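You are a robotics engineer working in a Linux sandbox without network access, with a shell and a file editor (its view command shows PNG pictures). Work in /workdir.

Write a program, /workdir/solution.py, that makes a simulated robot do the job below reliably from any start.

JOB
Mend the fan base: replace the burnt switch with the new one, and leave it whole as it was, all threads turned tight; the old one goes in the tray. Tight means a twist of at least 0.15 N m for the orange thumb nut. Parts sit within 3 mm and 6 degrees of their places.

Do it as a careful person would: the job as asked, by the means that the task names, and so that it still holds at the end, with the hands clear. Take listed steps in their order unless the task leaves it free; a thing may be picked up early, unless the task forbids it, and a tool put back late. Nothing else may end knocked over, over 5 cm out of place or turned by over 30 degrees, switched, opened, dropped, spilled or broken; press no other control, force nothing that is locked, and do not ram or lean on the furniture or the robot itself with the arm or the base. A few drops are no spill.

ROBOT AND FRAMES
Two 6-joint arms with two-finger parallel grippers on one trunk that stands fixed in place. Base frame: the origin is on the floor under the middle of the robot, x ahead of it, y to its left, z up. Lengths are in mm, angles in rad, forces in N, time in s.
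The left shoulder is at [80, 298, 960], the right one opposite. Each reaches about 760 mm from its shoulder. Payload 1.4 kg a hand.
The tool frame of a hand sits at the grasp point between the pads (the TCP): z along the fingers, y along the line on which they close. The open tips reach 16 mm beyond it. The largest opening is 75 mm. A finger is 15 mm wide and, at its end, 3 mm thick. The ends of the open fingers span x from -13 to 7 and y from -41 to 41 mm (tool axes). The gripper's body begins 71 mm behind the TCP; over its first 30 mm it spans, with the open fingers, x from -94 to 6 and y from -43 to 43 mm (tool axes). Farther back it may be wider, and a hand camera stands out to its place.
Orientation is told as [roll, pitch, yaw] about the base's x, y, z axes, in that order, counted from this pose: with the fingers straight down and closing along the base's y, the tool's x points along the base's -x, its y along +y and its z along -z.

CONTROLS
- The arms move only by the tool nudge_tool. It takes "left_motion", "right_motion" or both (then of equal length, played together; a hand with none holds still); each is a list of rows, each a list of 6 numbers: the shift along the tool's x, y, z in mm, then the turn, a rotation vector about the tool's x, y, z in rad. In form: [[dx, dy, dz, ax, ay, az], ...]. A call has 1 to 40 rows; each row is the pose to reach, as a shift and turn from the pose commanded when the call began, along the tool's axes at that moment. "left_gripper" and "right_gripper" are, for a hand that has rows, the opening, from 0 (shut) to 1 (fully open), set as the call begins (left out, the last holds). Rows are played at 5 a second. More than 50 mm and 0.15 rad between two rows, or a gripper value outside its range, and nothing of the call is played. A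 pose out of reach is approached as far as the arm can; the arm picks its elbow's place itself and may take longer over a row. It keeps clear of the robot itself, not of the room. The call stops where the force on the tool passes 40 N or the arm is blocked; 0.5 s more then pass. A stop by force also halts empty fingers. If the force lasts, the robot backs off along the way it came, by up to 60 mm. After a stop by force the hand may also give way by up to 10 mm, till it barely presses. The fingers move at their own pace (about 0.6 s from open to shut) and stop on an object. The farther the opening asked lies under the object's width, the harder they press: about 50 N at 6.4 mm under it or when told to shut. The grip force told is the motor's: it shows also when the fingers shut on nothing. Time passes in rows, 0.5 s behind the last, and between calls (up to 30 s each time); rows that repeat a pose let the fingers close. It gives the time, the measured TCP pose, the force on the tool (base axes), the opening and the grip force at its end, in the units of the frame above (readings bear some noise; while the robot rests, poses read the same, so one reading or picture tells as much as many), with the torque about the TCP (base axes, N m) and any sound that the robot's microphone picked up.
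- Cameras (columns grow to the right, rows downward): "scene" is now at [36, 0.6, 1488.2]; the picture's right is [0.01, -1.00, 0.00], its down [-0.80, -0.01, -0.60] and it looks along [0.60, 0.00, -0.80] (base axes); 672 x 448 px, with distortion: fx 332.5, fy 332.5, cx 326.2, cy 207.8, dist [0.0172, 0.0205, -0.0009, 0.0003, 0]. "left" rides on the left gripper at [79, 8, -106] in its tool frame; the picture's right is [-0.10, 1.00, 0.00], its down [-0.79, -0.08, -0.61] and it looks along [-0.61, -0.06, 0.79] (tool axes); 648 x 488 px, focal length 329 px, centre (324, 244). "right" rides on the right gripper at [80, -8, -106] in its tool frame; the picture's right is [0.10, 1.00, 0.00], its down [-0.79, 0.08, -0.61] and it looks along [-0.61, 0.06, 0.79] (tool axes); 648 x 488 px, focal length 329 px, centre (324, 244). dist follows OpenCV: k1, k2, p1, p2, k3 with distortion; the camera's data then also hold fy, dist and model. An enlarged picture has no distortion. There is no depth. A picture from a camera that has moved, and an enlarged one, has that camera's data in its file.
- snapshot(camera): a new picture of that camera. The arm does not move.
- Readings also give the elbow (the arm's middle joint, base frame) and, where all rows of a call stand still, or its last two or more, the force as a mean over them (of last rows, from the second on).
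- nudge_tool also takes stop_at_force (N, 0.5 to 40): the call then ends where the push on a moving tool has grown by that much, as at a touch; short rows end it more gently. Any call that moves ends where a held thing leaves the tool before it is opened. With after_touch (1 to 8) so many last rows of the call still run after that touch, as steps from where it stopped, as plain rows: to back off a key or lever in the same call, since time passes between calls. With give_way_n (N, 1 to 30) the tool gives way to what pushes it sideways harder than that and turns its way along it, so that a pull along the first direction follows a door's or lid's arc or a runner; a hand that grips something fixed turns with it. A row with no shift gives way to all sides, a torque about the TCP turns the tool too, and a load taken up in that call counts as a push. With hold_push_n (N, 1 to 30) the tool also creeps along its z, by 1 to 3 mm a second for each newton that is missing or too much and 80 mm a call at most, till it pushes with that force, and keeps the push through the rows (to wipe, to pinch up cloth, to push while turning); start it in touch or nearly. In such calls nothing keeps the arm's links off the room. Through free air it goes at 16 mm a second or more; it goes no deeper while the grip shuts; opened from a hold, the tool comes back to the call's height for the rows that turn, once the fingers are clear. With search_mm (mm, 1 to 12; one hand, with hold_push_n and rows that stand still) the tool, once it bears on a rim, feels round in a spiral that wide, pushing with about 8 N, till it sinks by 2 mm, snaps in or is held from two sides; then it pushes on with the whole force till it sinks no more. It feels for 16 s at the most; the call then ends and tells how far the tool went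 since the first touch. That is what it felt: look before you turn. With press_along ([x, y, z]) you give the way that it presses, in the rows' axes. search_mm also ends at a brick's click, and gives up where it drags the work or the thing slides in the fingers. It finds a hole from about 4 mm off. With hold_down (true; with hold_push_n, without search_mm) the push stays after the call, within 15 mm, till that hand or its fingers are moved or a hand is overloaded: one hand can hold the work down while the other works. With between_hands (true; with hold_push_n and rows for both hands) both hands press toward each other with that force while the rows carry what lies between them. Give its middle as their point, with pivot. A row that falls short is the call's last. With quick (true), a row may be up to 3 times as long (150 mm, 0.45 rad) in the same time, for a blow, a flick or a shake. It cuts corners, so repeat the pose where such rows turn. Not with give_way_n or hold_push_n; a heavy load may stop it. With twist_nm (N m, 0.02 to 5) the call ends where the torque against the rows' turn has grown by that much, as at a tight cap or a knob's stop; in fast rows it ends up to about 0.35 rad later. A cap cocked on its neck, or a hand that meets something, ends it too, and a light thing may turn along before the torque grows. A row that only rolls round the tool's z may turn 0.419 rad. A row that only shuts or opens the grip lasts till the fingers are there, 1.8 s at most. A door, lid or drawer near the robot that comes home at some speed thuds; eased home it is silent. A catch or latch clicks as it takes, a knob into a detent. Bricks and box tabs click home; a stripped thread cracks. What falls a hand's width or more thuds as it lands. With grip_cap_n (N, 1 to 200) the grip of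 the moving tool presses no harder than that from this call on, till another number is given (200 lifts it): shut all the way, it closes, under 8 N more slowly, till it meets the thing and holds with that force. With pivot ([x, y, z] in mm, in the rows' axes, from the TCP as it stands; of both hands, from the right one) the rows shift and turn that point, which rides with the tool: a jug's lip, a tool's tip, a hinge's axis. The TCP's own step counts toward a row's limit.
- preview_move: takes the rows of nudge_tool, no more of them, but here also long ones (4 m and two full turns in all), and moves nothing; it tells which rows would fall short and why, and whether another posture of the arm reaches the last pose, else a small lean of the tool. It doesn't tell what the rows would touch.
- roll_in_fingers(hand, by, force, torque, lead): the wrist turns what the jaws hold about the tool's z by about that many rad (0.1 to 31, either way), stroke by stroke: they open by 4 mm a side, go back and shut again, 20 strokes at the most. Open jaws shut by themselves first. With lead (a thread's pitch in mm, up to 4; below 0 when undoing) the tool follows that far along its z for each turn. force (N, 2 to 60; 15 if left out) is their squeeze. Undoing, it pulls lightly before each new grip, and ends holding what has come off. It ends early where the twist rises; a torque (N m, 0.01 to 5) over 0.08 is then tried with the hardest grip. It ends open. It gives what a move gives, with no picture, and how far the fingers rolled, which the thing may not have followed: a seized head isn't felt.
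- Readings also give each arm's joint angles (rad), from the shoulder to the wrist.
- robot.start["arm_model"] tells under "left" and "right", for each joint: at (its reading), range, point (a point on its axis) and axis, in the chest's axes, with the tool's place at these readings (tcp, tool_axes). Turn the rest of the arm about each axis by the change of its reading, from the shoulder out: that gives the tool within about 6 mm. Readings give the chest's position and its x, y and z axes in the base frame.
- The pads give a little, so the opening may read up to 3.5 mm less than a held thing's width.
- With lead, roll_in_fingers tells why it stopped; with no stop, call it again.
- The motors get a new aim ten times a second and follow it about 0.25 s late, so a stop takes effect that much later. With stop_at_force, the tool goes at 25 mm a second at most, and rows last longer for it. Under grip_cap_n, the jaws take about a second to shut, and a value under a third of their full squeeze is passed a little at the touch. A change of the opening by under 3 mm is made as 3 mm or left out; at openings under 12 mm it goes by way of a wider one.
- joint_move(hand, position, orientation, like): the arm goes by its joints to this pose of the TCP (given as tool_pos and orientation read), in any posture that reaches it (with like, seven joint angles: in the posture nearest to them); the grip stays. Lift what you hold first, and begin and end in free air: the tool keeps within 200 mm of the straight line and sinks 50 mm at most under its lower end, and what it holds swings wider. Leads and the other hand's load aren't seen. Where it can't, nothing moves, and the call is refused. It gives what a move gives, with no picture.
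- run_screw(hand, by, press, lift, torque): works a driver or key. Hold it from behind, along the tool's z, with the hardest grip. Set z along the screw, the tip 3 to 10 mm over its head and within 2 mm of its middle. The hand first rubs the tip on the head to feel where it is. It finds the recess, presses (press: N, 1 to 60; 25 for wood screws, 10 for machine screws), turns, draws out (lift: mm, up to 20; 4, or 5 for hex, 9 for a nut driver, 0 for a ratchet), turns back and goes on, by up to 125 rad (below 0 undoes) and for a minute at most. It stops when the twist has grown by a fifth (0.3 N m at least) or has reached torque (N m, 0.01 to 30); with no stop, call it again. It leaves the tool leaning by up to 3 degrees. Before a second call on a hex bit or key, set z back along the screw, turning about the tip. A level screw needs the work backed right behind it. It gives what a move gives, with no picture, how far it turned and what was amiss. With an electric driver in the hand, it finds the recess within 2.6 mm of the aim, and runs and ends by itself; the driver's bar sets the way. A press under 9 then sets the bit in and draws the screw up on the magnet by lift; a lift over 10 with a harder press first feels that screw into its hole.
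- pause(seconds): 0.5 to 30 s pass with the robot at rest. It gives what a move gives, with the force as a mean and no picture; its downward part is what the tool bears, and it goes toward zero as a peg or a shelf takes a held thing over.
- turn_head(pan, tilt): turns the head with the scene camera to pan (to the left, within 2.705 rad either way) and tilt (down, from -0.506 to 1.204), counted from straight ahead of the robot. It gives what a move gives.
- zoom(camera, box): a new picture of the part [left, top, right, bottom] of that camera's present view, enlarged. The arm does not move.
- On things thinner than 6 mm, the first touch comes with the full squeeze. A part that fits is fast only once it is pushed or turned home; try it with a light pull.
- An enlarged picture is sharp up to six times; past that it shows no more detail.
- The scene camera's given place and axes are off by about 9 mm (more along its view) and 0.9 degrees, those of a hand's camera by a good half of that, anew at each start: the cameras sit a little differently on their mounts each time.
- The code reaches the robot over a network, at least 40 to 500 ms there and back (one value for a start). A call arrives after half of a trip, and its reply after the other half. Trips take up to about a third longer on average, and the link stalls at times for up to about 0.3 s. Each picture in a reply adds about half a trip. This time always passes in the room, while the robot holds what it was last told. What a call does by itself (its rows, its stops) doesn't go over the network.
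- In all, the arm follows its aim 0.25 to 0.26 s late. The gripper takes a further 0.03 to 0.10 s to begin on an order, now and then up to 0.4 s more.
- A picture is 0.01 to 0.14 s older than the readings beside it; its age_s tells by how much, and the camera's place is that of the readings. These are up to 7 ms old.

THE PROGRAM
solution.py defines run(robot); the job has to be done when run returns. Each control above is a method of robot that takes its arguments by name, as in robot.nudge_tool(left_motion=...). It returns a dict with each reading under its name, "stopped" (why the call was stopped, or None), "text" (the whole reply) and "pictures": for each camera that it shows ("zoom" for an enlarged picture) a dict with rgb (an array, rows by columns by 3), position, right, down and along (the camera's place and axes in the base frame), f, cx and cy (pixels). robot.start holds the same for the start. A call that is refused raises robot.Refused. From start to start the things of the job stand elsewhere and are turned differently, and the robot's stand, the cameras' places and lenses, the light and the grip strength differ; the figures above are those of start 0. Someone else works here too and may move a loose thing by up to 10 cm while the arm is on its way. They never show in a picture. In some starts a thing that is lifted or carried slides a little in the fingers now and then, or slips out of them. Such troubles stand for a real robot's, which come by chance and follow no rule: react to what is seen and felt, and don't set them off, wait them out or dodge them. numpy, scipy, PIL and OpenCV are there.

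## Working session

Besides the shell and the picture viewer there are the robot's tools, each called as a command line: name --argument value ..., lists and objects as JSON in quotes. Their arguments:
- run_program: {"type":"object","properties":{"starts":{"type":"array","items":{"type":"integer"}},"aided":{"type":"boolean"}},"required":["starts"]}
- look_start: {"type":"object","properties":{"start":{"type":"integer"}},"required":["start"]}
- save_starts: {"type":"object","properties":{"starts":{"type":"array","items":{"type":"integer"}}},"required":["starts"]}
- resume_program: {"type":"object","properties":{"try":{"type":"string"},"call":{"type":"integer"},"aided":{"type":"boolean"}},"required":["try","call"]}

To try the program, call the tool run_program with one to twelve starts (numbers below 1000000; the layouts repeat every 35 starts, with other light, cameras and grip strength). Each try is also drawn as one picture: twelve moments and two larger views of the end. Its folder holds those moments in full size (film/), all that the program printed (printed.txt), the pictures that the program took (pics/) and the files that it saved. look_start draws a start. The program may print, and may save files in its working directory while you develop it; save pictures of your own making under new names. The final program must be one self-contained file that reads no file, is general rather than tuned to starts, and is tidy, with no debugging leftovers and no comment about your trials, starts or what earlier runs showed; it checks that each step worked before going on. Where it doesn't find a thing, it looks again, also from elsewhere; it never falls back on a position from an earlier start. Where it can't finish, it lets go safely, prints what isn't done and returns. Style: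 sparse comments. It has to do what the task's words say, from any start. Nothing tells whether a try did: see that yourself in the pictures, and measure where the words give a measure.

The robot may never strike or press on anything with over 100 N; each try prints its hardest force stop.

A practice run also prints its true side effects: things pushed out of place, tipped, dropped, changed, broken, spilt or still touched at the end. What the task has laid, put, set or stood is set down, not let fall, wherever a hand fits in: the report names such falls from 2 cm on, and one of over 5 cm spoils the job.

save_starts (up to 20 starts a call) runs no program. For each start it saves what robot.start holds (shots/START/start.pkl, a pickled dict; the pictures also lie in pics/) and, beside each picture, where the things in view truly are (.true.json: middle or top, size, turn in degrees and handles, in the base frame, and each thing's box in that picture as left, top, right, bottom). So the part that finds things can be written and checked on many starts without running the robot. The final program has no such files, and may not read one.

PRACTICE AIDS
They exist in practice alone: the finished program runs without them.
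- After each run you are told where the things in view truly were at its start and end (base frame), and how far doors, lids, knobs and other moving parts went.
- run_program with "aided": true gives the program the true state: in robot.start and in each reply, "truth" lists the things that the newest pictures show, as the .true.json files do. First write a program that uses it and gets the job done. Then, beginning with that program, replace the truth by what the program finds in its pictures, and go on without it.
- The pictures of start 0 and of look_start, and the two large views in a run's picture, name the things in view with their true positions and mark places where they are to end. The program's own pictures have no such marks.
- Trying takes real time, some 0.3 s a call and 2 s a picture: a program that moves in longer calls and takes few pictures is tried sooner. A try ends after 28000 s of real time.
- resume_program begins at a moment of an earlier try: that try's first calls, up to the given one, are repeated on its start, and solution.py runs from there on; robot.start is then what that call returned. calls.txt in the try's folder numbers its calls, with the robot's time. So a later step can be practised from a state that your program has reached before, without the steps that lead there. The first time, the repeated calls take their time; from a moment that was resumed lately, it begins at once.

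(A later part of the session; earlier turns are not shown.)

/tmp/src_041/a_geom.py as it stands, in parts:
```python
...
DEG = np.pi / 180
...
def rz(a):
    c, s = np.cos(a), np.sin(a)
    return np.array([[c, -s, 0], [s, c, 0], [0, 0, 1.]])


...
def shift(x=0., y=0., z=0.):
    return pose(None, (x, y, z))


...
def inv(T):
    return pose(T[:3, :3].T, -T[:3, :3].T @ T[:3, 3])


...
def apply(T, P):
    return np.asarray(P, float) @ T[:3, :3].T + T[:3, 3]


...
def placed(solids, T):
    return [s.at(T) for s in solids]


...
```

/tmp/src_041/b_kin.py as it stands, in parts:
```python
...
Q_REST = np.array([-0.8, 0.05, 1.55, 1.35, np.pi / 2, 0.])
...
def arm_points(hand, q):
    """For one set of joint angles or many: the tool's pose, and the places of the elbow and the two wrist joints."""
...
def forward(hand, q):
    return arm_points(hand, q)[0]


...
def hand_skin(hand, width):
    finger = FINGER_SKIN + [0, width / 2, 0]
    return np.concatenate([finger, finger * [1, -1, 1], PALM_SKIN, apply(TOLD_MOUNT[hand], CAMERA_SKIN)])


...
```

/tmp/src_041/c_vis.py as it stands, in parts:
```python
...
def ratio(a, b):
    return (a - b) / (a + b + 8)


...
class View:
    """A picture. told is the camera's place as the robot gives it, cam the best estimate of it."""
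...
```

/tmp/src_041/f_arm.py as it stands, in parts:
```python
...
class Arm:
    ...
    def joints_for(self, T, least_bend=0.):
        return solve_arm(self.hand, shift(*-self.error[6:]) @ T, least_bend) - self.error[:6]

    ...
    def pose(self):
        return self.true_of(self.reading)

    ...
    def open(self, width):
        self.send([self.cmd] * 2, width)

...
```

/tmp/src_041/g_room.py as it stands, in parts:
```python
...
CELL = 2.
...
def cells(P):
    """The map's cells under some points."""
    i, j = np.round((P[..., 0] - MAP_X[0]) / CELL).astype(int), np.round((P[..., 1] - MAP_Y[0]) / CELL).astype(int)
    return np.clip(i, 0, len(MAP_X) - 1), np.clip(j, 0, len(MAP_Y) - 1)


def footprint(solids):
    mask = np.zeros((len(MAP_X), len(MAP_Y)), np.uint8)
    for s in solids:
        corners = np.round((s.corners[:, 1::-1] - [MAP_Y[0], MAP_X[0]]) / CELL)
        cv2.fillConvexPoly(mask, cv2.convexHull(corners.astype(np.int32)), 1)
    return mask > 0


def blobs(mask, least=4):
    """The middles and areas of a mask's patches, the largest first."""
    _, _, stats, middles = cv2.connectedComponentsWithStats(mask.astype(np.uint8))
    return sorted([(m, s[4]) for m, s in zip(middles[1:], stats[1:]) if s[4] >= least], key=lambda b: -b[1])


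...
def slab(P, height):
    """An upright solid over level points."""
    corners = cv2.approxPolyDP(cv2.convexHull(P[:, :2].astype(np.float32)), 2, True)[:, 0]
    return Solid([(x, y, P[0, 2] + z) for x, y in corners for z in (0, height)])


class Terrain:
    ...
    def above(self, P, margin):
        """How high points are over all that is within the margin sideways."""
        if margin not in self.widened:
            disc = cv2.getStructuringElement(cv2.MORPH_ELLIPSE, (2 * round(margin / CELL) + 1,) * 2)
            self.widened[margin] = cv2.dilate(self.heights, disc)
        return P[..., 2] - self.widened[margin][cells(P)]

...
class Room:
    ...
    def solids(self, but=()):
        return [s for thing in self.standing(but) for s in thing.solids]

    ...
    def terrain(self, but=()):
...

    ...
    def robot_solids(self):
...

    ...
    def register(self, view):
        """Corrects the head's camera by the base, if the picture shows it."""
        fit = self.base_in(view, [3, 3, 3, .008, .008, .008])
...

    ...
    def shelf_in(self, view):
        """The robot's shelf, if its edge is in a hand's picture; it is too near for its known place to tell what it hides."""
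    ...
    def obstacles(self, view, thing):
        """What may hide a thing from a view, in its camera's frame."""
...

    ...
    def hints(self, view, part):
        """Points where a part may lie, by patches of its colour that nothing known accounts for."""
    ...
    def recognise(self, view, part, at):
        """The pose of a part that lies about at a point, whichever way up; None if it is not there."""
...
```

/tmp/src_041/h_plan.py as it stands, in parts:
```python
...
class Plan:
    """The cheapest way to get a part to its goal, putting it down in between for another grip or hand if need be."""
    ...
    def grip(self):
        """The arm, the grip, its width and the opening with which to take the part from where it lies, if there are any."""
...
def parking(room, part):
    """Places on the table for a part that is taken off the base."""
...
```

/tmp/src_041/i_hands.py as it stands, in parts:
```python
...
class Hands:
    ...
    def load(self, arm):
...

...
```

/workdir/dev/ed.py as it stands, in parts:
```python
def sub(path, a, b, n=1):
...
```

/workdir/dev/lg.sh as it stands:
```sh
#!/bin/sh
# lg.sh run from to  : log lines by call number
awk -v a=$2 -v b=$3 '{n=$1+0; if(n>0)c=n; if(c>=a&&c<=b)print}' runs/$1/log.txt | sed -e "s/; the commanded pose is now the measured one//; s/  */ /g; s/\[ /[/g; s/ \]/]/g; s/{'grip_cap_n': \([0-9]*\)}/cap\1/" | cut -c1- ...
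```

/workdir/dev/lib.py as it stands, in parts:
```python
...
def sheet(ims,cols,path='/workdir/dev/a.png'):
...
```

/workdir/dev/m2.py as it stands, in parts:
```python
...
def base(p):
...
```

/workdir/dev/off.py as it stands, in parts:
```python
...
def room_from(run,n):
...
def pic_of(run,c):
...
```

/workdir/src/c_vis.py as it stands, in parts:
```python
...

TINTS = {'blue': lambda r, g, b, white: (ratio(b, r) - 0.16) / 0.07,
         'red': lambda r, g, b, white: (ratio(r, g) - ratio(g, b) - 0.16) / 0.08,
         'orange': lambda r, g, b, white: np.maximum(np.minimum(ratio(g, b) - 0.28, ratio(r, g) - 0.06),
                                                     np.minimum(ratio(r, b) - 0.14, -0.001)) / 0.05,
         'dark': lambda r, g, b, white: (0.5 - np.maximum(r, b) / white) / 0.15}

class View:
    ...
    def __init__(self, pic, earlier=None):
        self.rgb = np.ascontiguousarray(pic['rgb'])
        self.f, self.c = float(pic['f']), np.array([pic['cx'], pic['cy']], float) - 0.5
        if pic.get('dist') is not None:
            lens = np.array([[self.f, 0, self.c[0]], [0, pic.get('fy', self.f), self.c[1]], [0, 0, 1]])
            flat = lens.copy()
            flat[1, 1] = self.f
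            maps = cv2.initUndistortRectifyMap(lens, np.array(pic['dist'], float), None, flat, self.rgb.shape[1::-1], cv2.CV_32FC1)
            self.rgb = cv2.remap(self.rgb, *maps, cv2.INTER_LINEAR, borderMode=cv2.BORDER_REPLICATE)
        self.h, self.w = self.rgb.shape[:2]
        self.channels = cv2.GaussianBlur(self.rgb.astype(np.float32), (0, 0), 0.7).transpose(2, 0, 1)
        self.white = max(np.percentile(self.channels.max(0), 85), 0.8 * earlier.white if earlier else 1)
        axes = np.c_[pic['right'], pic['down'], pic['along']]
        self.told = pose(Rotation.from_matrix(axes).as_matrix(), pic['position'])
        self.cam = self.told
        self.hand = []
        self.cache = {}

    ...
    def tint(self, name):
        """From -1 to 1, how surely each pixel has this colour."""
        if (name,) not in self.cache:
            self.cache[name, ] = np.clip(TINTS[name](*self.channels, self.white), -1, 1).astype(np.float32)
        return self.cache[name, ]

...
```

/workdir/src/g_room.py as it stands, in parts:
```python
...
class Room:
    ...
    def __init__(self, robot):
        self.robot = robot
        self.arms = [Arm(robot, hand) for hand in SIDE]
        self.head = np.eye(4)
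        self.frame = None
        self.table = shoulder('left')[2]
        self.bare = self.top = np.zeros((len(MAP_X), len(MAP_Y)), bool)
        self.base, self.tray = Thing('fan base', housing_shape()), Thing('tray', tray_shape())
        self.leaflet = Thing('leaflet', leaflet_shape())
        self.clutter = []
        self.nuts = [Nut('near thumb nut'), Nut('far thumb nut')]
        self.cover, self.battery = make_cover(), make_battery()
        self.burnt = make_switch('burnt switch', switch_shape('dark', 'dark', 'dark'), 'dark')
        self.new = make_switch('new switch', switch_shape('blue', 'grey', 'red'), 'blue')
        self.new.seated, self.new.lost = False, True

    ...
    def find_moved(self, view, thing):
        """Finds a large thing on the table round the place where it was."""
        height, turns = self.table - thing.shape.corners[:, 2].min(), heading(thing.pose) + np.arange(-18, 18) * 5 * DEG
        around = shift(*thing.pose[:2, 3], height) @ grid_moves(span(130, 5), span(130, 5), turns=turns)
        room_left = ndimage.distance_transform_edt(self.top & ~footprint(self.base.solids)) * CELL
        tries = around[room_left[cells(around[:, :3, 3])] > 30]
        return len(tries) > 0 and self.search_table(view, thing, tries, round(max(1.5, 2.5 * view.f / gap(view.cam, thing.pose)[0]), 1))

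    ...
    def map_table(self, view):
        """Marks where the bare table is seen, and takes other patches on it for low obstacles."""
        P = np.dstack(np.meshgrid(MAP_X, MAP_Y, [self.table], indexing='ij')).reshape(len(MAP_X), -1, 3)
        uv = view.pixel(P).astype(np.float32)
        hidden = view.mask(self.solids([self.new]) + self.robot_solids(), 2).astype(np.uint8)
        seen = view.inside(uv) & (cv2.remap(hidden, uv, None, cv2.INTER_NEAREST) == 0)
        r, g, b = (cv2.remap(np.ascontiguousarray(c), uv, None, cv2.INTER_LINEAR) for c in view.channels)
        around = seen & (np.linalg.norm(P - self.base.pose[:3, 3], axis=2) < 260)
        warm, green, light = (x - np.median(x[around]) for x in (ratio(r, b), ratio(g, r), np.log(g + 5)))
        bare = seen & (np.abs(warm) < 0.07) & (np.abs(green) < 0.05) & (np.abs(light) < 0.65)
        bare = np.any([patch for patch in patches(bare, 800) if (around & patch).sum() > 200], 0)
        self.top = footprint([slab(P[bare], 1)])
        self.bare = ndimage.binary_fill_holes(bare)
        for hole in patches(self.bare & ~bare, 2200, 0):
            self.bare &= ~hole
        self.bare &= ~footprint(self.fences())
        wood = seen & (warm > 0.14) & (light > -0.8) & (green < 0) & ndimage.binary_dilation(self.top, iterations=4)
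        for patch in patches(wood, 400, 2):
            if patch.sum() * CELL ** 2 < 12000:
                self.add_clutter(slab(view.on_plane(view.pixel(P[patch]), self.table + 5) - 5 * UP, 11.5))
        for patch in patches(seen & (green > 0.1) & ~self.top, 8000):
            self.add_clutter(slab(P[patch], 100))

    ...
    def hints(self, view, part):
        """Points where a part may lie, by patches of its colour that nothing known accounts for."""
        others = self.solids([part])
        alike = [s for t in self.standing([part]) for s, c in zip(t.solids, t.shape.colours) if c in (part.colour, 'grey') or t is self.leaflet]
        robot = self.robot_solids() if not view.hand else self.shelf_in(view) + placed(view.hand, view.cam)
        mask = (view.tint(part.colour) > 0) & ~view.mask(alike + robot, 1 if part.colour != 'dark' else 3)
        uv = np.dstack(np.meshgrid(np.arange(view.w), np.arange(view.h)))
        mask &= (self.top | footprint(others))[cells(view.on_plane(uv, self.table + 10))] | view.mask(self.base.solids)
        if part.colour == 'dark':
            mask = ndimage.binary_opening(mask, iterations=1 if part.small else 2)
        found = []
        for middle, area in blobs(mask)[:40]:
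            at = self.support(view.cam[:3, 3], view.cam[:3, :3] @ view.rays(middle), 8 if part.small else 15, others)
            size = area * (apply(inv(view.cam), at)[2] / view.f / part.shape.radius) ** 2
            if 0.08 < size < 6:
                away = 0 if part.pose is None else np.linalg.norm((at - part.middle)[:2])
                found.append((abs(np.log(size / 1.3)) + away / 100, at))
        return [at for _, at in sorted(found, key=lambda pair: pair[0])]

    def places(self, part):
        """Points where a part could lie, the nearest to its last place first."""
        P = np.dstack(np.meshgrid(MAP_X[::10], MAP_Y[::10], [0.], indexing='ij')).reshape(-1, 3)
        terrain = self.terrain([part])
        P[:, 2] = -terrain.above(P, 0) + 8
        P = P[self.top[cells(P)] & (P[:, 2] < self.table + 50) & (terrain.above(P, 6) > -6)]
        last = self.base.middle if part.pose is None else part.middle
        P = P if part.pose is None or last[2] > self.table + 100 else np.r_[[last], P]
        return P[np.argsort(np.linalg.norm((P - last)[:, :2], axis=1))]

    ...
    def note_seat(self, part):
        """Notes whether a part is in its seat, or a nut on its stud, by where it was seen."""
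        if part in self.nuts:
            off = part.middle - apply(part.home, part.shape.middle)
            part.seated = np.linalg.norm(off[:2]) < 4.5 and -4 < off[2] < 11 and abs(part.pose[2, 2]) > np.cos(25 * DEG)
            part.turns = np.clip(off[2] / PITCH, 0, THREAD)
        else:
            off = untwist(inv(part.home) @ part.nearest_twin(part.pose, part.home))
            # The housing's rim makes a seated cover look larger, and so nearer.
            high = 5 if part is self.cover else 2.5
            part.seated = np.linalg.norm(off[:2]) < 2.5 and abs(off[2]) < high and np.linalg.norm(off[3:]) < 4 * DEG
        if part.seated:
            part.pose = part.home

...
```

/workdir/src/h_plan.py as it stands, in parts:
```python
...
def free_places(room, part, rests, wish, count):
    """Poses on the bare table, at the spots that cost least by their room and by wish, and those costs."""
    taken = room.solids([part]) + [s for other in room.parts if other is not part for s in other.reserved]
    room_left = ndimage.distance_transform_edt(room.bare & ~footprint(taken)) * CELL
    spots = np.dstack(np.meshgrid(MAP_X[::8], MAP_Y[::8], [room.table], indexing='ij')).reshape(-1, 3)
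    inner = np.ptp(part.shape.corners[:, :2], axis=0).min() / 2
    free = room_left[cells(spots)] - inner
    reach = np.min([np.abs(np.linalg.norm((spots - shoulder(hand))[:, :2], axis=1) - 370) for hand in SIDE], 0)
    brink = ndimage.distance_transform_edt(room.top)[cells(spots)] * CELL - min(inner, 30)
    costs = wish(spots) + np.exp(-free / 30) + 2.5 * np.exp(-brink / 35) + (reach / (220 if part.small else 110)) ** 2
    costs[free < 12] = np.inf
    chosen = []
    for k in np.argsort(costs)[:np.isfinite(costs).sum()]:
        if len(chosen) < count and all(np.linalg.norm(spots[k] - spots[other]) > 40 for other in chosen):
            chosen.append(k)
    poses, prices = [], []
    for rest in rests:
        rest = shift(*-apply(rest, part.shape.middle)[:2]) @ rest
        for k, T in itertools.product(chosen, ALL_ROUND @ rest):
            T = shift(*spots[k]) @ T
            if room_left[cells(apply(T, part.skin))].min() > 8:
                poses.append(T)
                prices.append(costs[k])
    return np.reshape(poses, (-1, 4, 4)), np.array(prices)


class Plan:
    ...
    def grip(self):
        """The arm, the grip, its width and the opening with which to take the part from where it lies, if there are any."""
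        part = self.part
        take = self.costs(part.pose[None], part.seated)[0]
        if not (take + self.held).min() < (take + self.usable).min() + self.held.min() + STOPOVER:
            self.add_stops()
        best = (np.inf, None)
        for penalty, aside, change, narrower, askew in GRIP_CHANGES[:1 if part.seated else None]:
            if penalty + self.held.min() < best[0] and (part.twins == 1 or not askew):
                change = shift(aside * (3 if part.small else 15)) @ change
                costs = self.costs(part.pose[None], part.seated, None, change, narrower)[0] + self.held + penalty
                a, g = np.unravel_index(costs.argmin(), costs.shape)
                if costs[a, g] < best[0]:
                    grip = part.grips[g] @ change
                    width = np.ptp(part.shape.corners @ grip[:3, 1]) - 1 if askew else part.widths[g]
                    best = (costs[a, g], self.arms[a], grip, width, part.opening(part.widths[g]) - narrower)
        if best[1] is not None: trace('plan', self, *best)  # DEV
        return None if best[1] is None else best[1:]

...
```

View /tmp/m.png

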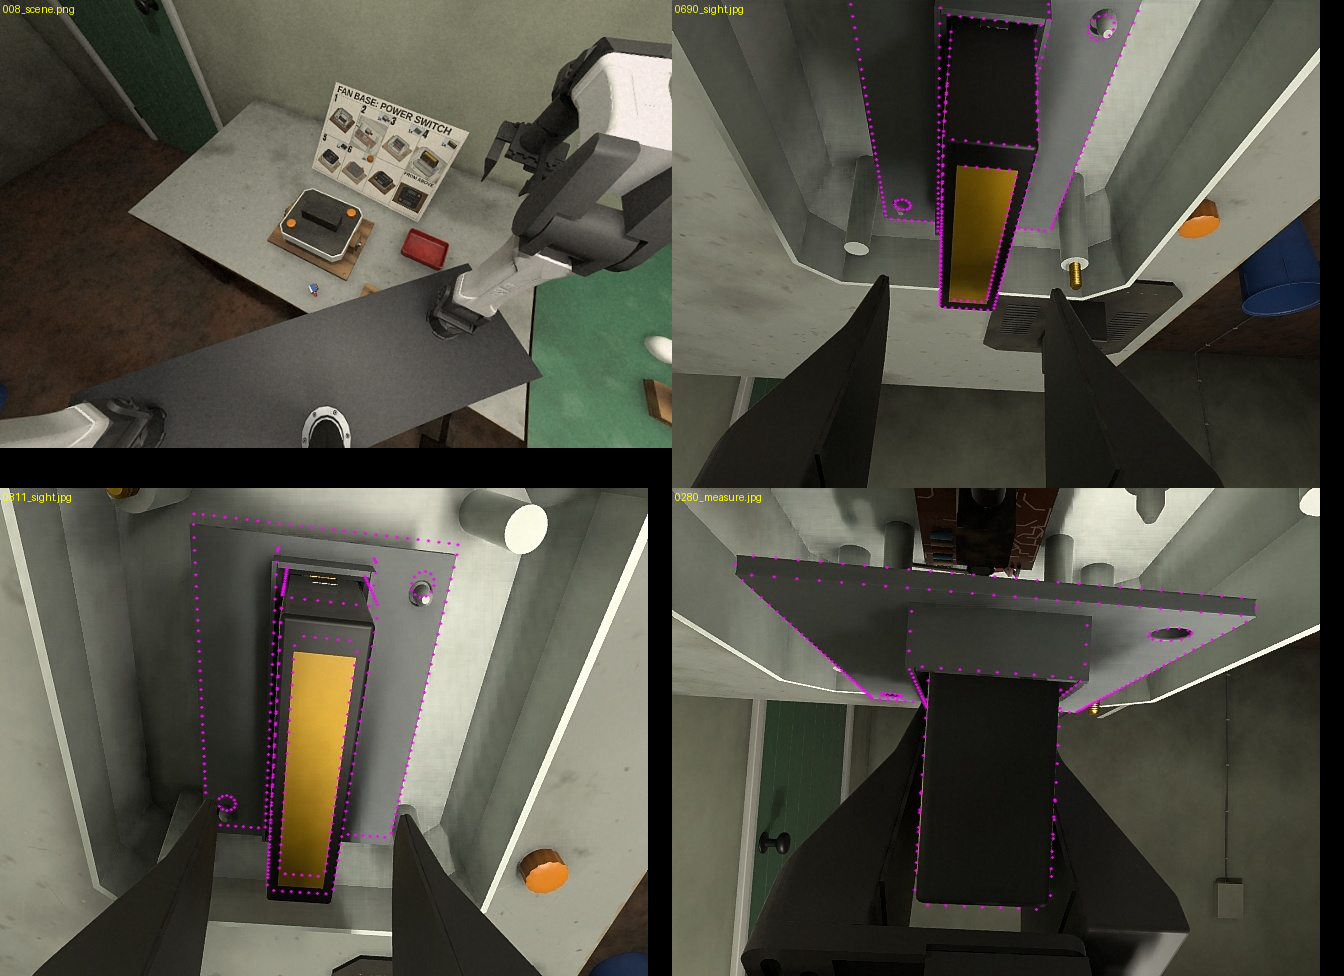

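```bash
cd /workdir; cat > dev/t24.py <<'E'
exec(open('/workdir/dev/off.py').read())
run='041_start96'; R=room_from(run,4); A=R.arms[1]; B=R.battery; F=R.base.pose
goal=parking(R,B); plan=Plan(R,B,goal); g=plan.grip(); G=g[1]
T=F@pose(rz(-30.2*DEG),[137.7,243.8,3])@G
skin=hand_skin('right',30.6); ter=R.terrain([B])
for nm,W in (('goal',T),('blocked',pose(T[:3,:3],apply(F,[134.6,237.2,68.2])))):
    for m in (0,6,14):
        h=ter.above(apply(W,skin),m); k=h.argmin(); print(nm,m,h[k].round(1),'tool',skin[k].round(),'F',apply(inv(F)@W,skin[k]).round())
    rd,(el,hinge,wrist)=arm_points('right',A.joints_for(W[None])); print('wrist',apply(inv(F),wrist),'hinge',apply(inv(F),hinge))
im=np.dstack([R.top*120+footprint(R.solids())*130,R.bare*255,footprint(B.reserved+R.cover.solids)*255]).astype(np.uint8)[::-1,::-1]
ims=[cv2.resize(im,None,fx=.8,fy=.8)]+[load(f'shots/{k}/pics/000_scene.png')['rgb'] for k in (26,5,11)]
sheet(ims,2,'/tmp/m.png')
E
python dev/t24.py; grep -n "battery" runs/041_start96/log.txt | grep TRUE | cut -c1-200 | sed -n '1,3p;40,52p'
```

```text
goal 0 6.1 tool [ 89.   6. -98.] F [ 67. 136.  18.]
goal 6 6.1 tool [ 89.   6. -98.] F [ 67. 136.  18.]
goal 14 6.1 tool [ 89.   6. -98.] F [ 67. 136.  18.]
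wrist [[ 82.37 160.25 172.23]] hinge [[ 60.92 106.56 218.43]]
blocked 0 51.1 tool [ 89.   6. -98.] F [ 63. 126.  63.]
blocked 6 -15.4 tool [  99.   -5. -112.] F [ 63. 106.  65.]
blocked 14 -16.2 tool [ 100.    5. -112.] F [ 54. 110.  64.]
wrist [[ 77.29 150.18 217.21]] hinge [[ 55.94  96.46 263.41]]
323: 280   measure battery 0.67 148 change [ 0.3  0.1 -0.3] [ 0.2 -0.1 -0.4]  TRUE [-0.7 -6.4 98. ] t2 err [-2.   1.4 21.8]
370: 321   measure battery 0.67 151 change [-0.   0.2  0.3] [ 0.2 -0.6  0.2]  TRUE [132.9 233.3  22. ] t3 err [-0.3  2.6 21.8]
433: 376   measure battery 0.63 141 change [ 0.2  0.  -0. ] [-0.1 -0.6  0.1]  TRUE [132.9 233.3  22. ] t3 err [ 1.6  1.4 22.2]
1406:1164   measure battery 0.6 158 change [ 0.8 -0.  -0.3] [ 0.  -0.6  0.1]  TRUE [ 1.4  0.  79. ] t1 err [-0.6  0.6 19.6]
```

View /tmp/m.png

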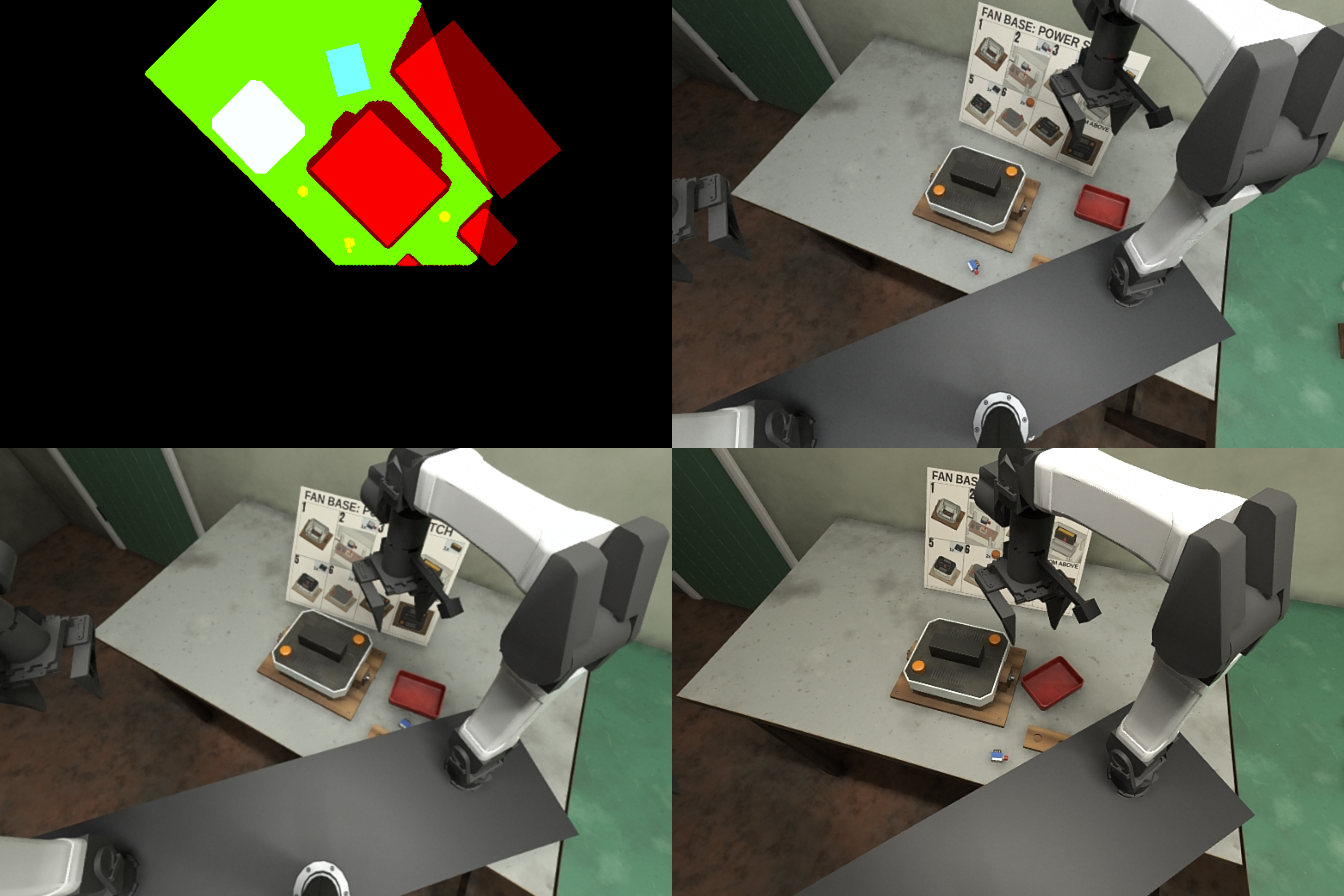

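```bash
cd /workdir; sh dev/lg.sh 041_start96 176 192 200; sh dev/lg.sh 041_start96 571 604 200;  ls runs/041_start96/ov | grep -E "^0(18|19|21|57|58|59)"
```

```text
 176 531 r n1 [-0.3 1. 107.9] lag [-1.2 -1.4 -2.9] [-0.2 0.5 -0.4] F [0.3 1.2 -2.2] M [0. -0.04 -0.06] w 36.7 
 177 532 r n1 [1. 0.7 110.] lag [-0.5 -2.5 -3.8] [-0.2 0.6 -0.5] F [1.4 1.2 -3.] M [0.03 -0.06 -0.06] w 36.7 
 178 533 r n1 [0.8 0.7 113.8] lag [-0.6 -2.4 -2.9] [-0.2 0.6 -0.5] F [0.5 1.2 -3.3] M [0. -0.02 -0.06] w 36.7 
 179 535 r n7 [0.7 3.4 163.5] lag [1.2 -0.4 -0.2] [0.1 -0.2 -0.3] F [-1. -0.1 -1.3] M [0.01 -0.01 -0.02] w 0.0 {'stopped': 'stopped in row 7 (right hand): the held thing left the tool', 'stopped in ro
 180 TROUBLE the right arm: stopped in row 7 (right hand): the held thing left the tool
 181 538 r n2 g0 [0.8 3.2 163.1] lag [-0.1 -0.2 -0.4] [0. 0. 0.] F [-0. 0.1 0.1] M [-0.01 -0.03 0.03] w 0.0 cap40 
 182 539 r n2 g30 [0.7 3.3 163.2] lag [-0.1 -0.1 -0.3] [0. 0. 0.] F [-0.1 -0.2 -0.5] M [-0.01 -0.01 0.03] w 30.0 
 183 540 r n1 [1.8 4.2 167.7] lag [1.3 -0.3 -0.7] [0.2 -0.3 0.] F [-0.6 0.2 -1.4] M [0. -0.05 -0.02] w 30.0 
 184 541 r n1 [1.3 4.7 170.7] lag [1.3 0.5 -0.7] [0. -0.2 -0.] F [0.3 0.8 -0.9] M [0. 0. 0.01] w 30.0 
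 185 543 r n4 [1.8 6.3 190.7] lag [1.4 0.7 -0.] [0.1 -0.2 0.1] F [0.1 0.4 -1.] M [0.01 -0.03 0.] w 30.0 
 186 sight fan base 0.75 135 change [-0.5 0.5 -0.5] [-0.03 0.06 0.11]
 186 search cover 0.5 
 187 551 r n29 [154.3 -370.6 292.6] lag [0.3 -0.3 1.1] [-0.1 -0.5 0.6] F [-1.5 0.9 -1.2] M [-0.02 -0.04 0.] w 30.0 
 189 REGISTER 0.7820267686424475 409 [-0. -0.1 0.5]
 189 search cover 0.5 
 190 recognise cover 0.55 0.85 
 191 recognise cover 0.63 0.37 
 192 recognise cover 0.65 0.34 
 571 REGISTER 0.817717206132879 480 [0.2 0.6 1.8]
 571 search battery 0.7 [86.2 172.9 2.6] tilt 0.0 yaw 2.2
 571 PLAN battery from [86.2 172.9 3.] tilt 0.0 yaw 2.2 right width 30.6 52.6 roll 7 lean 30 cost 4.89 stops
 572 1200 r n38 g53 [89.2 175. 98.1] lag [0.7 -1.5 3.] [-0.4 0.1 -0.8] F [-4.9 0.1 -0.1] M [-0.05 0.01 -0.01] w 53.0 {'stops so far': 9}
 573 sight fan base 0.89 31 change [0.9 -0.5 -0.1] [0.02 -0.05 -0.07]
 574 sight battery 0.48 133 change [10.7 0.2 -3.7] [0.02 0.32 9.58]
 574 likeness 0.41
 574 LOCATED battery [75.9 168.8 3.] tilt 0.0 yaw -7.2
 574 PLAN battery from [75.9 168.8 3.] tilt 0.0 yaw -7.2 right width 30.6 52.6 roll -7 lean 30 cost 6.39 stops
 575 1204 r n10 g53 [76.1 193.9 91.] lag [-2.9 -0.6 -4.5] [-0.1 0.8 0.7] F [4.7 3.2 0.4] M [-0.05 0. 0.02] w 53.0 {'stops so far': 9}
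 576 sight fan base 0.0 0 change [0. 0. 0.] [0. 0. 0.]
 577 sight battery 0.33 59 change [-2.2 0.7 -1.3] [0.04 0.11 -3.08]
 577 likeness 0.5
 577 LOCATED battery [78.5 169.8 3.] tilt 0.0 yaw -4.1
 578 1207 r n2 [79. 195.7 85.2] lag [-1.2 -1.5 2.7] [-0.4 0.2 -0.7] F [0. -0.1 1.6] M [-0.03 0.02 -0.01] w 53.0 {'stops so far': 9}
 579 1208 r n1 [79. 196. 81.7] lag [-1.9 -2.2 2.2] [-0.4 0.3 -0.6] F [-3.6 -1. 0.] M [-0.03 0.05 -0.03] w 53.0 {'stops so far': 9}
 580 1209 r n1 [78.7 197. 76.8] lag [-2. -2.2 1.9] [-0.4 0.4 -0.6] F [-4.5 -2.5 -0.1] M [0. 0.04 -0.05] w 53.0 {'stops so far': 9}
 581 1210 r n1 [78. 198.4 75.] lag [-1.9 -0.9 3.4] [-0.4 0.2 -0.4] F [-0.2 0.2 1.] M [-0.01 0.03 0.] w 53.0 {'stops so far': 9}
 582 1211 r n1 [79.2 198.3 73.6] lag [-1.1 -1. 3.] [-0.4 0.2 -0.5] F [0.4 0.2 1.4] M [-0.05 -0.03 -0.03] w 53.0 {'stops so far': 9}
 583 sight fan base 0.0 0 change [0. 0. -0.] [0. -0. -0.]
 584 sight battery 0.27 55 change [0.5 2.1 1.4] [0.18 -0.2 -0.68]
 584 likeness 0.54
 584 LOCATED battery [79.2 169.1 3.] tilt 0.0 yaw -3.4
 585 1214 r n2 [78.3 194.6 65.4] lag [-3.8 -2.1 -5.2] [-0.4 0.8 -0.9] F [4.1 2.4 -0.2] M [-0.05 0. -0.06] w 53.0 {'stops so far': 9}
 586 1215 r n1 [78.5 197.4 61.] lag [-3.3 -0.9 -0.9] [-0.3 0.7 -1.] F [2.7 1.1 -0.1] M [-0.03 0.01 -0.02] w 53.0 {'stops so far': 9}
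 587 1216 r n1 [79.5 198.8 59.6] lag [-1.7 -0.1 3.7] [-0.2 0.2 -0.8] F [-1.3 -0.2 0.2] M [-0.02 0.01 -0.05] w 53.0 {'stops so far': 9}
 588 1217 r n1 [79.2 197. 48.1] lag [-2. -0.2 3.] [-0.3 0.4 -0.7] F [-1. -0.2 1.4] M [-0.02 0.03 -0.03] w 53.0 {'stops so far': 9}
 589 1218 r n1 [80.9 197.1 38.8] lag [-0.5 -1.3 2.5] [-0.3 0.3 -0.8] F [-0.3 0.1 1.4] M [-0.02 0.03 -0.04] w 53.0 {'stops so far': 9}
 590 1220 r n1 [80.2 197.9 37.9] lag [0.6 -0.9 1.7] [-0.3 0.2 -0.6] F [1.2 0.8 0.6] M [-0.02 0.03 -0.06] w 53.0 {'stops so far': 9}
 591 1221 r n1 [78.4 194.7 33.7] lag [-1.8 -1.9 -2.6] [-0.6 0.7 -0.6] F [4.2 1.5 -1.4] M [-0.01 0.06 -0.05] w 53.0 {'stops so far': 9}
 592 1222 r n2 [80.1 199.9 42.4] lag [1.6 -0.1 -2.8] [-0.1 -0.3 -0.6] F [-1.6 -0.5 -0.4] M [0.03 -0.03 -0.05] w 53.0 {'stops so far': 9}
 593 1223 r n1 [77.9 192.5 37.2] lag [-3. -2.6 -5.2] [-0.7 0.9 -0.6] F [5.4 1.7 -1.9] M [0.01 -0.01 0.] w 53.0 {'stops so far': 9}
 594 1224 r n1 [80.7 201.1 46.5] lag [2. -0.1 1.9] [0.2 -0.7 -0.6] F [-4.6 -1.9 -0.7] M [0.03 0. -0.05] w 53.0 {'stops so far': 9}
 595 1225 r n1 [80.3 199.7 43.9] lag [3.7 0.5 5.3] [0.4 -1.1 -0.6] F [0.2 -0.3 1.] M [0.02 -0.07 -0.04] w 53.0 {'stops so far': 9}
 596 1226 r n1 [76.4 189.7 30.9] lag [-3.8 -2.7 -4.7] [-0.5 0.9 -0.6] F [3.7 2.1 -1.4] M [-0.04 0.02 -0.03] w 53.0 {'stops so far': 9}
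 597 1227 r n1 [79.9 199.4 37.7] lag [0.5 -0.6 2.4] [-0.1 0. -0.5] F [-1.4 -0.2 1.] M [-0.01 0.04 -0.03] w 53.0 {'stops so far': 9}
 598 1229 r n2 g0 [79.3 199.4 37.1] lag [-0. -0.2 1.8] [-0.1 0. -0.4] F [-2.3 -1.2 0.8] M [0.05 -0.03 0.] w 23.9 cap40 {'stops so far': 9}
 598 TROUBLE the fingers missed the battery
 599 1231 r n2 g34 [79.5 199.4 37.1] lag [0.2 -0.3 1.8] [-0.1 0. -0.4] F [-4.2 -1.8 0.6] M [-0.01 0. -0.02] w 34.0 {'stops so far': 9}
 600 1232 r n1 [79.6 200.6 39.2] lag [1.1 0.4 -1.1] [-0. -0.3 -0.4] F [-1.5 -1. -0.6] M [0.04 -0.02 0.01] w 34.0 {'stops so far': 9}
 601 1233 r n1 [79.7 200.6 41.1] lag [1.1 0.3 -2.2] [-0. -0.3 -0.4] F [3.7 2. -0.4] M [-0.01 -0.03 -0.04] w 34.0 {'stops so far': 9}
 602 1234 r n1 [80.3 200.7 42.8] lag [1.6 0. -3.5] [0. -0.2 -0.3] F [1.4 0. -0.9] M [-0.01 -0.04 -0.01] w 34.0 {'stops so far': 9}
 603 1235 r n1 [80.4 199.8 45.4] lag [1. -0.8 -3.9] [-0. -0.1 -0.4] F [1.8 1.1 -1.8] M [0.04 0. -0.04] w 34.0 {'stops so far': 9}
 604 1237 r n3 [80.4 200.4 57.6] lag [0.4 -0.4 -4.] [-0.1 0. -0.6] F [4.7 1.7 0.1] M [0.01 0.01 -0.03] w 34.0 {'stops so far': 9}
 604 PLAN battery from [79.2 169.1 3.] tilt 0.0 yaw -3.4 right width 30.6 52.6 roll 0 lean 30 cost 7.68 stops
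0186_sight.jpg
0194_sight.jpg
0197_sight.jpg
0199_sight.jpg
0216_rec.jpg
0219_sight.jpg
0571_search.jpg
0573_sight.jpg
0574_sight.jpg
0577_sight.jpg
0584_sight.jpg
```

```bash
cd /workdir; cat > dev/t25.py <<'E'
exec(open('/workdir/dev/off.py').read())
run='041_start96'; R=room_from(run,3); C=R.cover; C.lost=True; C.seated=False
for A in R.arms: A.cmd=A.reading=forward(A.hand,Q_REST)
v=R.frame=View(load(pic_of(run,189))); v.cam=v.told@R.head; R.register(v)
H=R.hints(v,C); print([apply(inv(R.base.pose),h).round() for h in H])
_t=track
def track(*a,**k):
    f=_t(*a,**k); print('   fit',round(f.share,2),f.count, (inv(R.base.pose)@a[0].cam@f.T)[:3,3].round(1)); return f
ims=[]
for c in (190,216):
    z=View(load(pic_of(run,c)),v); z.cam=z.told@R.head
    print(c,R.recognise(z,C,H[0])); ims.append(z.rgb)
sheet(ims,2,'/tmp/m.png')
E
python dev/t25.py; cat src/d_body.py | sed -n 60,124p
```

```text
[array([72., 26., 65.]), array([323., 647.,  15.]), array([245., 743.,  15.])]
   fit 0.55 32 [31.  19.  30.7]
   fit 0.85 17 [34.2 27.1 19.3]
   fit 0.2 9 [39.1 27.  11.3]
   fit 0.46 18 [40.1 24.2  3.2]
190 None
   fit 0.58 32 [32.8 20.1 27.7]
   fit 0.83 29 [32.5 25.5 19.3]
   fit 0.18 9 [39.4 27.6  9.3]
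   fit 0.45 18 [36.4 24.3  5.6]
216 None
    while np.prod(2 * np.floor(2.5 * sizes / step) + 1) > 5000:
        step *= 1.15
    grid = np.reshape(np.meshgrid(*[span(np.floor(2.5 * s / step), 1) * step / s for s in sizes]), (4, -1)).T
    tries = expected @ twists(grid @ modes.T)
    scores = score_poses(view, e.thinned(140), tries, round(max(1., 0.6 * step), 1)) * np.exp(-0.015 * (grid ** 2).sum(1))
    fine = max(np.clip(view.f / 600, 1, 1.6), 1.5 * shape.rough * view.f / apply(expected, shape.middle)[2])
    fits = []
    for _ in range(3):
        k = scores.argmax()
        rough = Fit(view, edges(tries[k]), tries[k], [2 * step + 3, 1.5 * step + 2, step + 2], 3 * spread, expected)
        fits.append(Fit(view, edges(rough.T), rough.T, np.array([4, 3, 2, 2]) * fine, 2 * spread, expected))
        scores[np.linalg.norm((grid - grid[k]) * sizes, axis=1) < 2.5 * step] = 0
        if fits[-1].share > 0.7:
            break
    return max(fits, key=lambda fit: fit.share * fit.count)


def window(view, shape, T, size, n):
    """A square grid of pixels round a shape, so many of its radii wide."""
    middle = apply(T, shape.middle)
    line = (np.arange(n) - (n - 1) / 2) * size * shape.radius * view.f / middle[2] / n
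    return (view.project(middle) + np.dstack(np.meshgrid(line, line))).astype(np.float32)


def tints_in(view, shape, uv, depth, blockers):
    """The picture's colours on a grid of pixels; 0 where something stands before that depth."""
    clear = view.shows(view.rays(uv).reshape(-1, 3) * depth, blockers).reshape(uv.shape[:2])
    blur = max(0.3, (uv[0, 1, 0] - uv[0, 0, 0]) / 2.5)
    return {c: cv2.remap(cv2.GaussianBlur(view.tint(c), (0, 0), blur), uv, None, cv2.INTER_LINEAR) * clear
            for c in set(shape.colours) & set(TINTS)}


def stencil(painted, colour):
    """Weights that favour the colour where it is painted, and its absence just outside and where grey is."""
    own = (painted == colour).astype(np.float32)
    around = cv2.dilate(own, np.ones((5, 5))) * (painted == '') + (painted == 'grey') * (colour == 'blue') * 2
    return (own - 0.5 * around) * (0.5 if colour == 'dark' else 1)


def likeness(view, shape, T, blockers=()):
    """From -1 to 1, how well the picture's colours agree with the shape at T."""
    uv = window(view, shape, T, 2.4, 40)
    painted = shape.paint(T, view.rays(uv))
    tints = tints_in(view, shape, uv, apply(T, shape.middle)[2] - 0.5 * shape.radius, blockers)
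    pairs = [(stencil(painted, c) * (t != 0), t) for c, t in tints.items()]
    return sum((w * t).sum() for w, t in pairs) / (sum(np.abs(w).sum() for w, _ in pairs) + 10)


def likely_poses(view, shape, tries, blockers, count):
    """Slides each of the poses, which share a middle, over the picture's colours, and gives the best few."""
    middle = apply(tries[0], shape.middle)
    uv = window(view, shape, tries[0], 4.8, 56)
    tints = tints_in(view, shape, uv, middle[2] - shape.radius, blockers)
    rays = view.rays(uv[14:42, 14:42])
    found = []
    for T in tries:
        painted = shape.paint(T, rays)
        scores = sum(cv2.matchTemplate(t.astype(np.float32), stencil(painted, c).astype(np.float32), cv2.TM_CCORR) for c, t in tints.items())
        _, score, _, at = cv2.minMaxLoc(scores)
        found.append((score, shift(*(np.array(at) - 14) * 4.8 * shape.radius / 56) @ T))
    best = []
    for _, T in sorted(found, key=lambda pair: -pair[0]):
        if len(best) < count and all(gap(T, other)[1] > 0.4 for other in best):
            best.append(T)
    return best
```

```bash
cd /workdir; cat > /tmp/e1.py <<'E'
exec(open('/workdir/dev/ed.py').read())
sub('c_vis',"""TINTS = {'blue': lambda r, g, b, white: (ratio(b, r) - 0.16) / 0.07,
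         'red': lambda r, g, b, white: (ratio(r, g) - ratio(g, b) - 0.16) / 0.08,
         'orange': lambda r, g, b, white: np.maximum(np.minimum(ratio(g, b) - 0.28, ratio(r, g) - 0.06),
                                                     np.minimum(ratio(r, b) - 0.14, -0.001)) / 0.05,
         'dark': lambda r, g, b, white: (0.5 - np.maximum(r, b) / white) / 0.15}""",
"""TINTS = {'blue': lambda r, g, b, view: (ratio(b, r) + view.warmth - 0.18) / 0.07,
         'red': lambda r, g, b, view: (ratio(r, g) - ratio(g, b) - 0.16) / 0.08,
         'orange': lambda r, g, b, view: np.maximum(np.minimum(ratio(g, b) - 0.28, ratio(r, g) - 0.06),
                                                    np.minimum(ratio(r, b) - 0.14, -0.001)) / 0.05,
         'dark': lambda r, g, b, view: (0.5 - np.maximum(r, b) / view.white) / 0.15}""")
sub('c_vis',"""        axes = np.c_[pic['right']""","""        r, g, b = self.channels
        self.warmth = earlier.warmth if earlier else np.clip(np.median(ratio(r, b)[g >= np.median(g)]), 0.02, 0.07)
        axes = np.c_[pic['right']""")
sub('c_vis',"TINTS[name](*self.channels, self.white)","TINTS[name](*self.channels, self)")
sub('g_room',"self.bare = self.top = np.zeros","self.bare = self.top = self.field = np.zeros")
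sub('g_room',"distance_transform_edt(self.top & ~footprint(self.base.solids))","distance_transform_edt(self.field & ~footprint(self.base.solids))")
sub('g_room','''        """Marks where the bare table is seen, and takes other patches on it for low obstacles."""''',
'''        """Marks the bare table, its top and the field where it may go on out of sight; other patches are low obstacles."""''')
sub('g_room',"""        around = seen & (np.linalg.norm(P - self.base.pose[:3, 3], axis=2) < 260)
        warm, green, light = (x - np.median(x[around]) for x""","""        away = np.linalg.norm(P - self.base.pose[:3, 3], axis=2)
        warm, green, light = (x - np.median(x[seen & (away < 260)]) for x""")
sub('g_room',"if (around & patch).sum() > 200], 0)\n        self.top = footprint([slab(P[bare], 1)])\n",
"if (away[patch] < 420).sum() > 200], 0)\n        self.top = footprint([slab(P[bare], 1)])\n        self.field = self.top | (~seen & (ndimage.distance_transform_edt(~self.top) * CELL < 130))\n")
sub('g_room',"""        robot = self.robot_solids() if not view.hand else self.shelf_in(view) + placed(view.hand, view.cam)
""","""        robot = self.shelf_in(view) + placed(view.hand, view.cam) if view.hand else self.robot_solids()[part.colour != 'dark':]
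""")
sub('g_room',"mask &= (self.top | footprint(others))","mask &= (self.field | footprint(others))")
sub('g_room',"""        found = []
        for middle, area in blobs(mask)[:40]:""","""        seat = apply(part.home, part.shape.middle)
        found = [(0, seat)] if not part.small and np.linalg.norm((part.middle - seat)[:2]) < 60 else []
        for middle, area in blobs(mask)[:40]:""")
sub('g_room',"P = P[self.top[cells(P)] &","P = P[self.field[cells(P)] &")
sub('g_room',"""            # The housing's rim makes a seated cover look larger, and so nearer.
            high = 5 if part is self.cover else 2.5
            part.seated = np.linalg.norm(off[:2]) < 2.5 and abs(off[2]) < high and np.linalg.norm(off[3:]) < 4 * DEG
""","""            # The housing's rim makes a seated cover look larger, and so nearer; the battery has play in its carrier.
            high, aside = 5 if part is self.cover else 2.5, 4.5 if part is self.battery else 2.5
            part.seated = np.linalg.norm(off[:2]) < aside and -5 < off[2] < high and np.linalg.norm(off[3:]) < 4 * DEG
""")
sub('h_plan',"""    costs[free < 12] = np.inf
""","""    costs += sum(3 * (np.linalg.norm((spots - T[:3, 3])[:, :2], axis=1) < 50) for arm in room.arms for T in arm.shunned)
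    costs[free < 12] = np.inf
""")
sub('h_plan',"""                change = shift(aside * (3 if part.small else 15)) @ change
                costs = self.costs(part.pose[None], part.seated, None, change, narrower)[0] + self.held + penalty
""","""                along, change = (np.eye(4), shift(3 * aside) @ change) if part.small else (shift(y=12 * aside), change)
                costs = self.costs((part.pose @ along)[None], part.seated, None, change, narrower)[0] + self.held + penalty
""")
sub('h_plan',"grip = part.grips[g] @ change\n","grip = along @ part.grips[g] @ change\n")
E
python /tmp/e1.py; grep -n "^TRUNK\|^SHELF" -A3 src/b_kin.py; grep -n "def restore" -A16 dev/devlog.py; python dev/t25.py
```

```text
122:SHELF = block(165, 430, 500, 850)
123:TRUNK = [SHELF, post(50, 850, 1450)] + [post(84, 850, 990, shoulder(hand)[:2]) for hand in SIDE]
93:def restore(R,d):
94-    TF[0]=d.get('tf'); CALLS[0]=d['calls']; R.head,R.table=d['head'],d['table']; n=R.bare.size
95-    R.bare,R.top=(np.unpackbits(d[k])[:n].reshape(R.bare.shape)>0 for k in('bare','top'))
96-    for t,T in zip((R.base,R.tray,R.leaflet),d['things']): t.pose=T
97-    for c in d['clutter']: R.add_clutter(Solid(c))
98-    if len(d['parts'])==8: d['parts']=d['parts'][:3]+d['parts'][5:]
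99-    R.frame=bare_view(d['frame'])
100-    for A,s,f in zip(R.arms,d['arms'],d['frames']): A.__dict__.update(s); A.frame=bare_view(f)
101-    for p,s in zip(all_parts(R),d['parts']):
102-        p.__dict__.update({k:v for k,v in s.items() if v is not None or k not in('turns','doubt')}); p.arm=next((A for A in R.arms if A.hand==s['arm']),None); p.reserved=[Solid(c) for c in s['reserved']]
103-def resync_all(R):
104-    for A in R.arms: A.take(R.robot.start); A.resync()
105-def checkpoint(step):
106-    log('CHECKPOINT',step,'call',CALLS[0]); pickle.dump(dict(dump(ROOM[0]),step=step),open(f'state{step}.pkl','wb'))
[array([ 0.,  0., 98.]), array([72., 26., 65.])]
   fit 0.75 225 [-3.9 -2.2 89.5]
   fit 0.54 159 [-16.8 -12.9  95.3]
   fit 0.57 188 [-6.6 -9.7 71.4]
   fit 0.18 57 [ 8.8 18.7 87.9]
   fit 0.72 235 [-3.7 -2.1 89.3]
   fit 0.46 158 [ -9.1 -14.  104.4]
   fit 0.54 185 [-17.6 -13.   95.9]
   fit 0.19 63 [ 8.1  9.1 90.9]
190 [[   0.71    0.71   -0.    410.19]
 [  -0.71    0.71    0.   -126.78]
 [   0.     -0.      1.    826.58]
 [   0.      0.      0.      1.  ]]
   fit 0.74 222 [-3.8 -2.2 89.5]
   fit 0.53 156 [-16.8 -13.   95.4]
   fit 0.55 183 [-6.7 -9.8 71.7]
   fit 0.18 54 [  1.7  -7.2 105.8]
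   fit 0.71 231 [-3.6 -2.1 89.2]
   fit 0.47 160 [-14.2 -13.1  97.3]
   fit 0.51 173 [-17.7 -13.   95.8]
   fit 0.17 51 [  1.   -0.2 104.5]
216 [[   0.71    0.71   -0.    410.21]
 [  -0.71    0.71    0.   -126.82]
 [   0.     -0.      1.    826.59]
 [   0.      0.      0.      1.  ]]
```

```bash
cd /workdir; sed -n 78,92p dev/devlog.py; sed -n 60,100p dev/mock.py | cut -c1-260
```

```text
        def f(*a,**kw):
            r=v(*a,**kw); CALLS[0]+=1
            if 'truth' in r and k in('snapshot','zoom'): TRUTH[0]=r['truth']
            return r
        return f
PK=('pose','home','in_hand','width','seated','lost','turns','doubt')
def all_parts(R): return R.parts
def dump(R):
    return dict(calls=CALLS[0],head=R.head,table=R.table,bare=np.packbits(R.bare),top=np.packbits(R.top),tf=TF[0],things=[t.pose for t in (R.base,R.tray,R.leaflet)],
        clutter=[t.solids[0].corners for t in R.clutter],frame={k:v for k,v in R.frame.__dict__.items() if k in('f','c','h','w','told','cam','white')},
        parts=[dict({k:getattr(p,k,None) for k in PK},arm=p.arm and p.arm.hand,reserved=[s.corners for s in p.reserved]) for p in all_parts(R)],
        arms=[{k:v for k,v in A.__dict__.items() if k not in('robot','reply','frame')} for A in R.arms],
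        frames=[{k:v for k,v in A.frame.__dict__.items() if k in('f','c','h','w','told','cam','white')} for A in R.arms])
def bare_view(d):
    v=View.__new__(View); v.white=150; v.__dict__.update(d); return v
        Q=apply(inv(F),P); R.top=(Q[...,0]>-232)&(Q[...,0]<440)&(Q[...,1]>-590)&(Q[...,1]<610)&(P[...,0]>195)
        R.clutter=[]; R.add_clutter(block(26,55,0,11.5,(-109,-240)).at(F)); R.add_clutter(block(300,100,0,100,(50,-695)).at(F))
        R.tray.pose=pose(rz(tr['tray']['yaw']*DEG),tr['tray']['centre'][:2]+[740])
        lf=tr.get('leaflet'); R.leaflet.pose=pose(rz((lf['yaw']+90)*DEG),lf['centre'][:2]+[740]) if lf else F@shift(240)
        sw=tr['new switch']; new=pose(rz(sw['yaw']*DEG)@rx(np.pi/2*(1 if k%2 else -1))); new[:3,3]=sw['centre']-new[:3,:3]@R.new.shape.middle
        R.bare=R.top&~(np.abs(Q[...,0]-100)<50)*(np.abs(Q[...,1])<110)|R.top&(np.abs(Q[...,1])>110)
    R.set_base(F); R.bare=R.bare&~footprint(R.fences())
    if k in(3,6): new[:3,3]=tr['new switch']['centre']-new[:3,:3]@R.new.shape.middle
    if k==6: new=shift(*tr['new switch']['centre'])@pose(rz(109*DEG)@ry(-.3)@rx(np.pi/2*np.sign(new[2,1])))@shift(*-R.new.shape.middle)
    if k in(5,7): new[:3,3]=(tr['new switch']['centre'] if k==5 else [597,115,748.2])-new[:3,:3]@R.new.shape.middle
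    R.new.pose=new
    for p in all_parts(R): p.turns=0.; p.reserved=[]
    for A in R.arms:
        A.error[:]=0; A.cmd=A.reading=forward(A.hand,Q_REST); A.resting=True; A.trim=np.zeros(6)
    return R
if __name__=='__main__':
  for k in [int(x) for x in sys.argv[1:] if x.isdigit()] or range(35):
    R=room_of(k)
    if R is None: continue
    J=Repair(R); notes.clear(); t0=time.time()
    J.search=lambda p:setattr(p,'lost',False); R.survey=lambda:None
    try:
        for step in J.steps(): J.insist(*step[1:],tries=5)
    except Trouble as e: notes.append(f'FAILED {e}')
    print(k,R.base.pose[:2,3].round(),' '.join(dict.fromkeys(notes)),f'{time.time()-t0:.0f}s')
```

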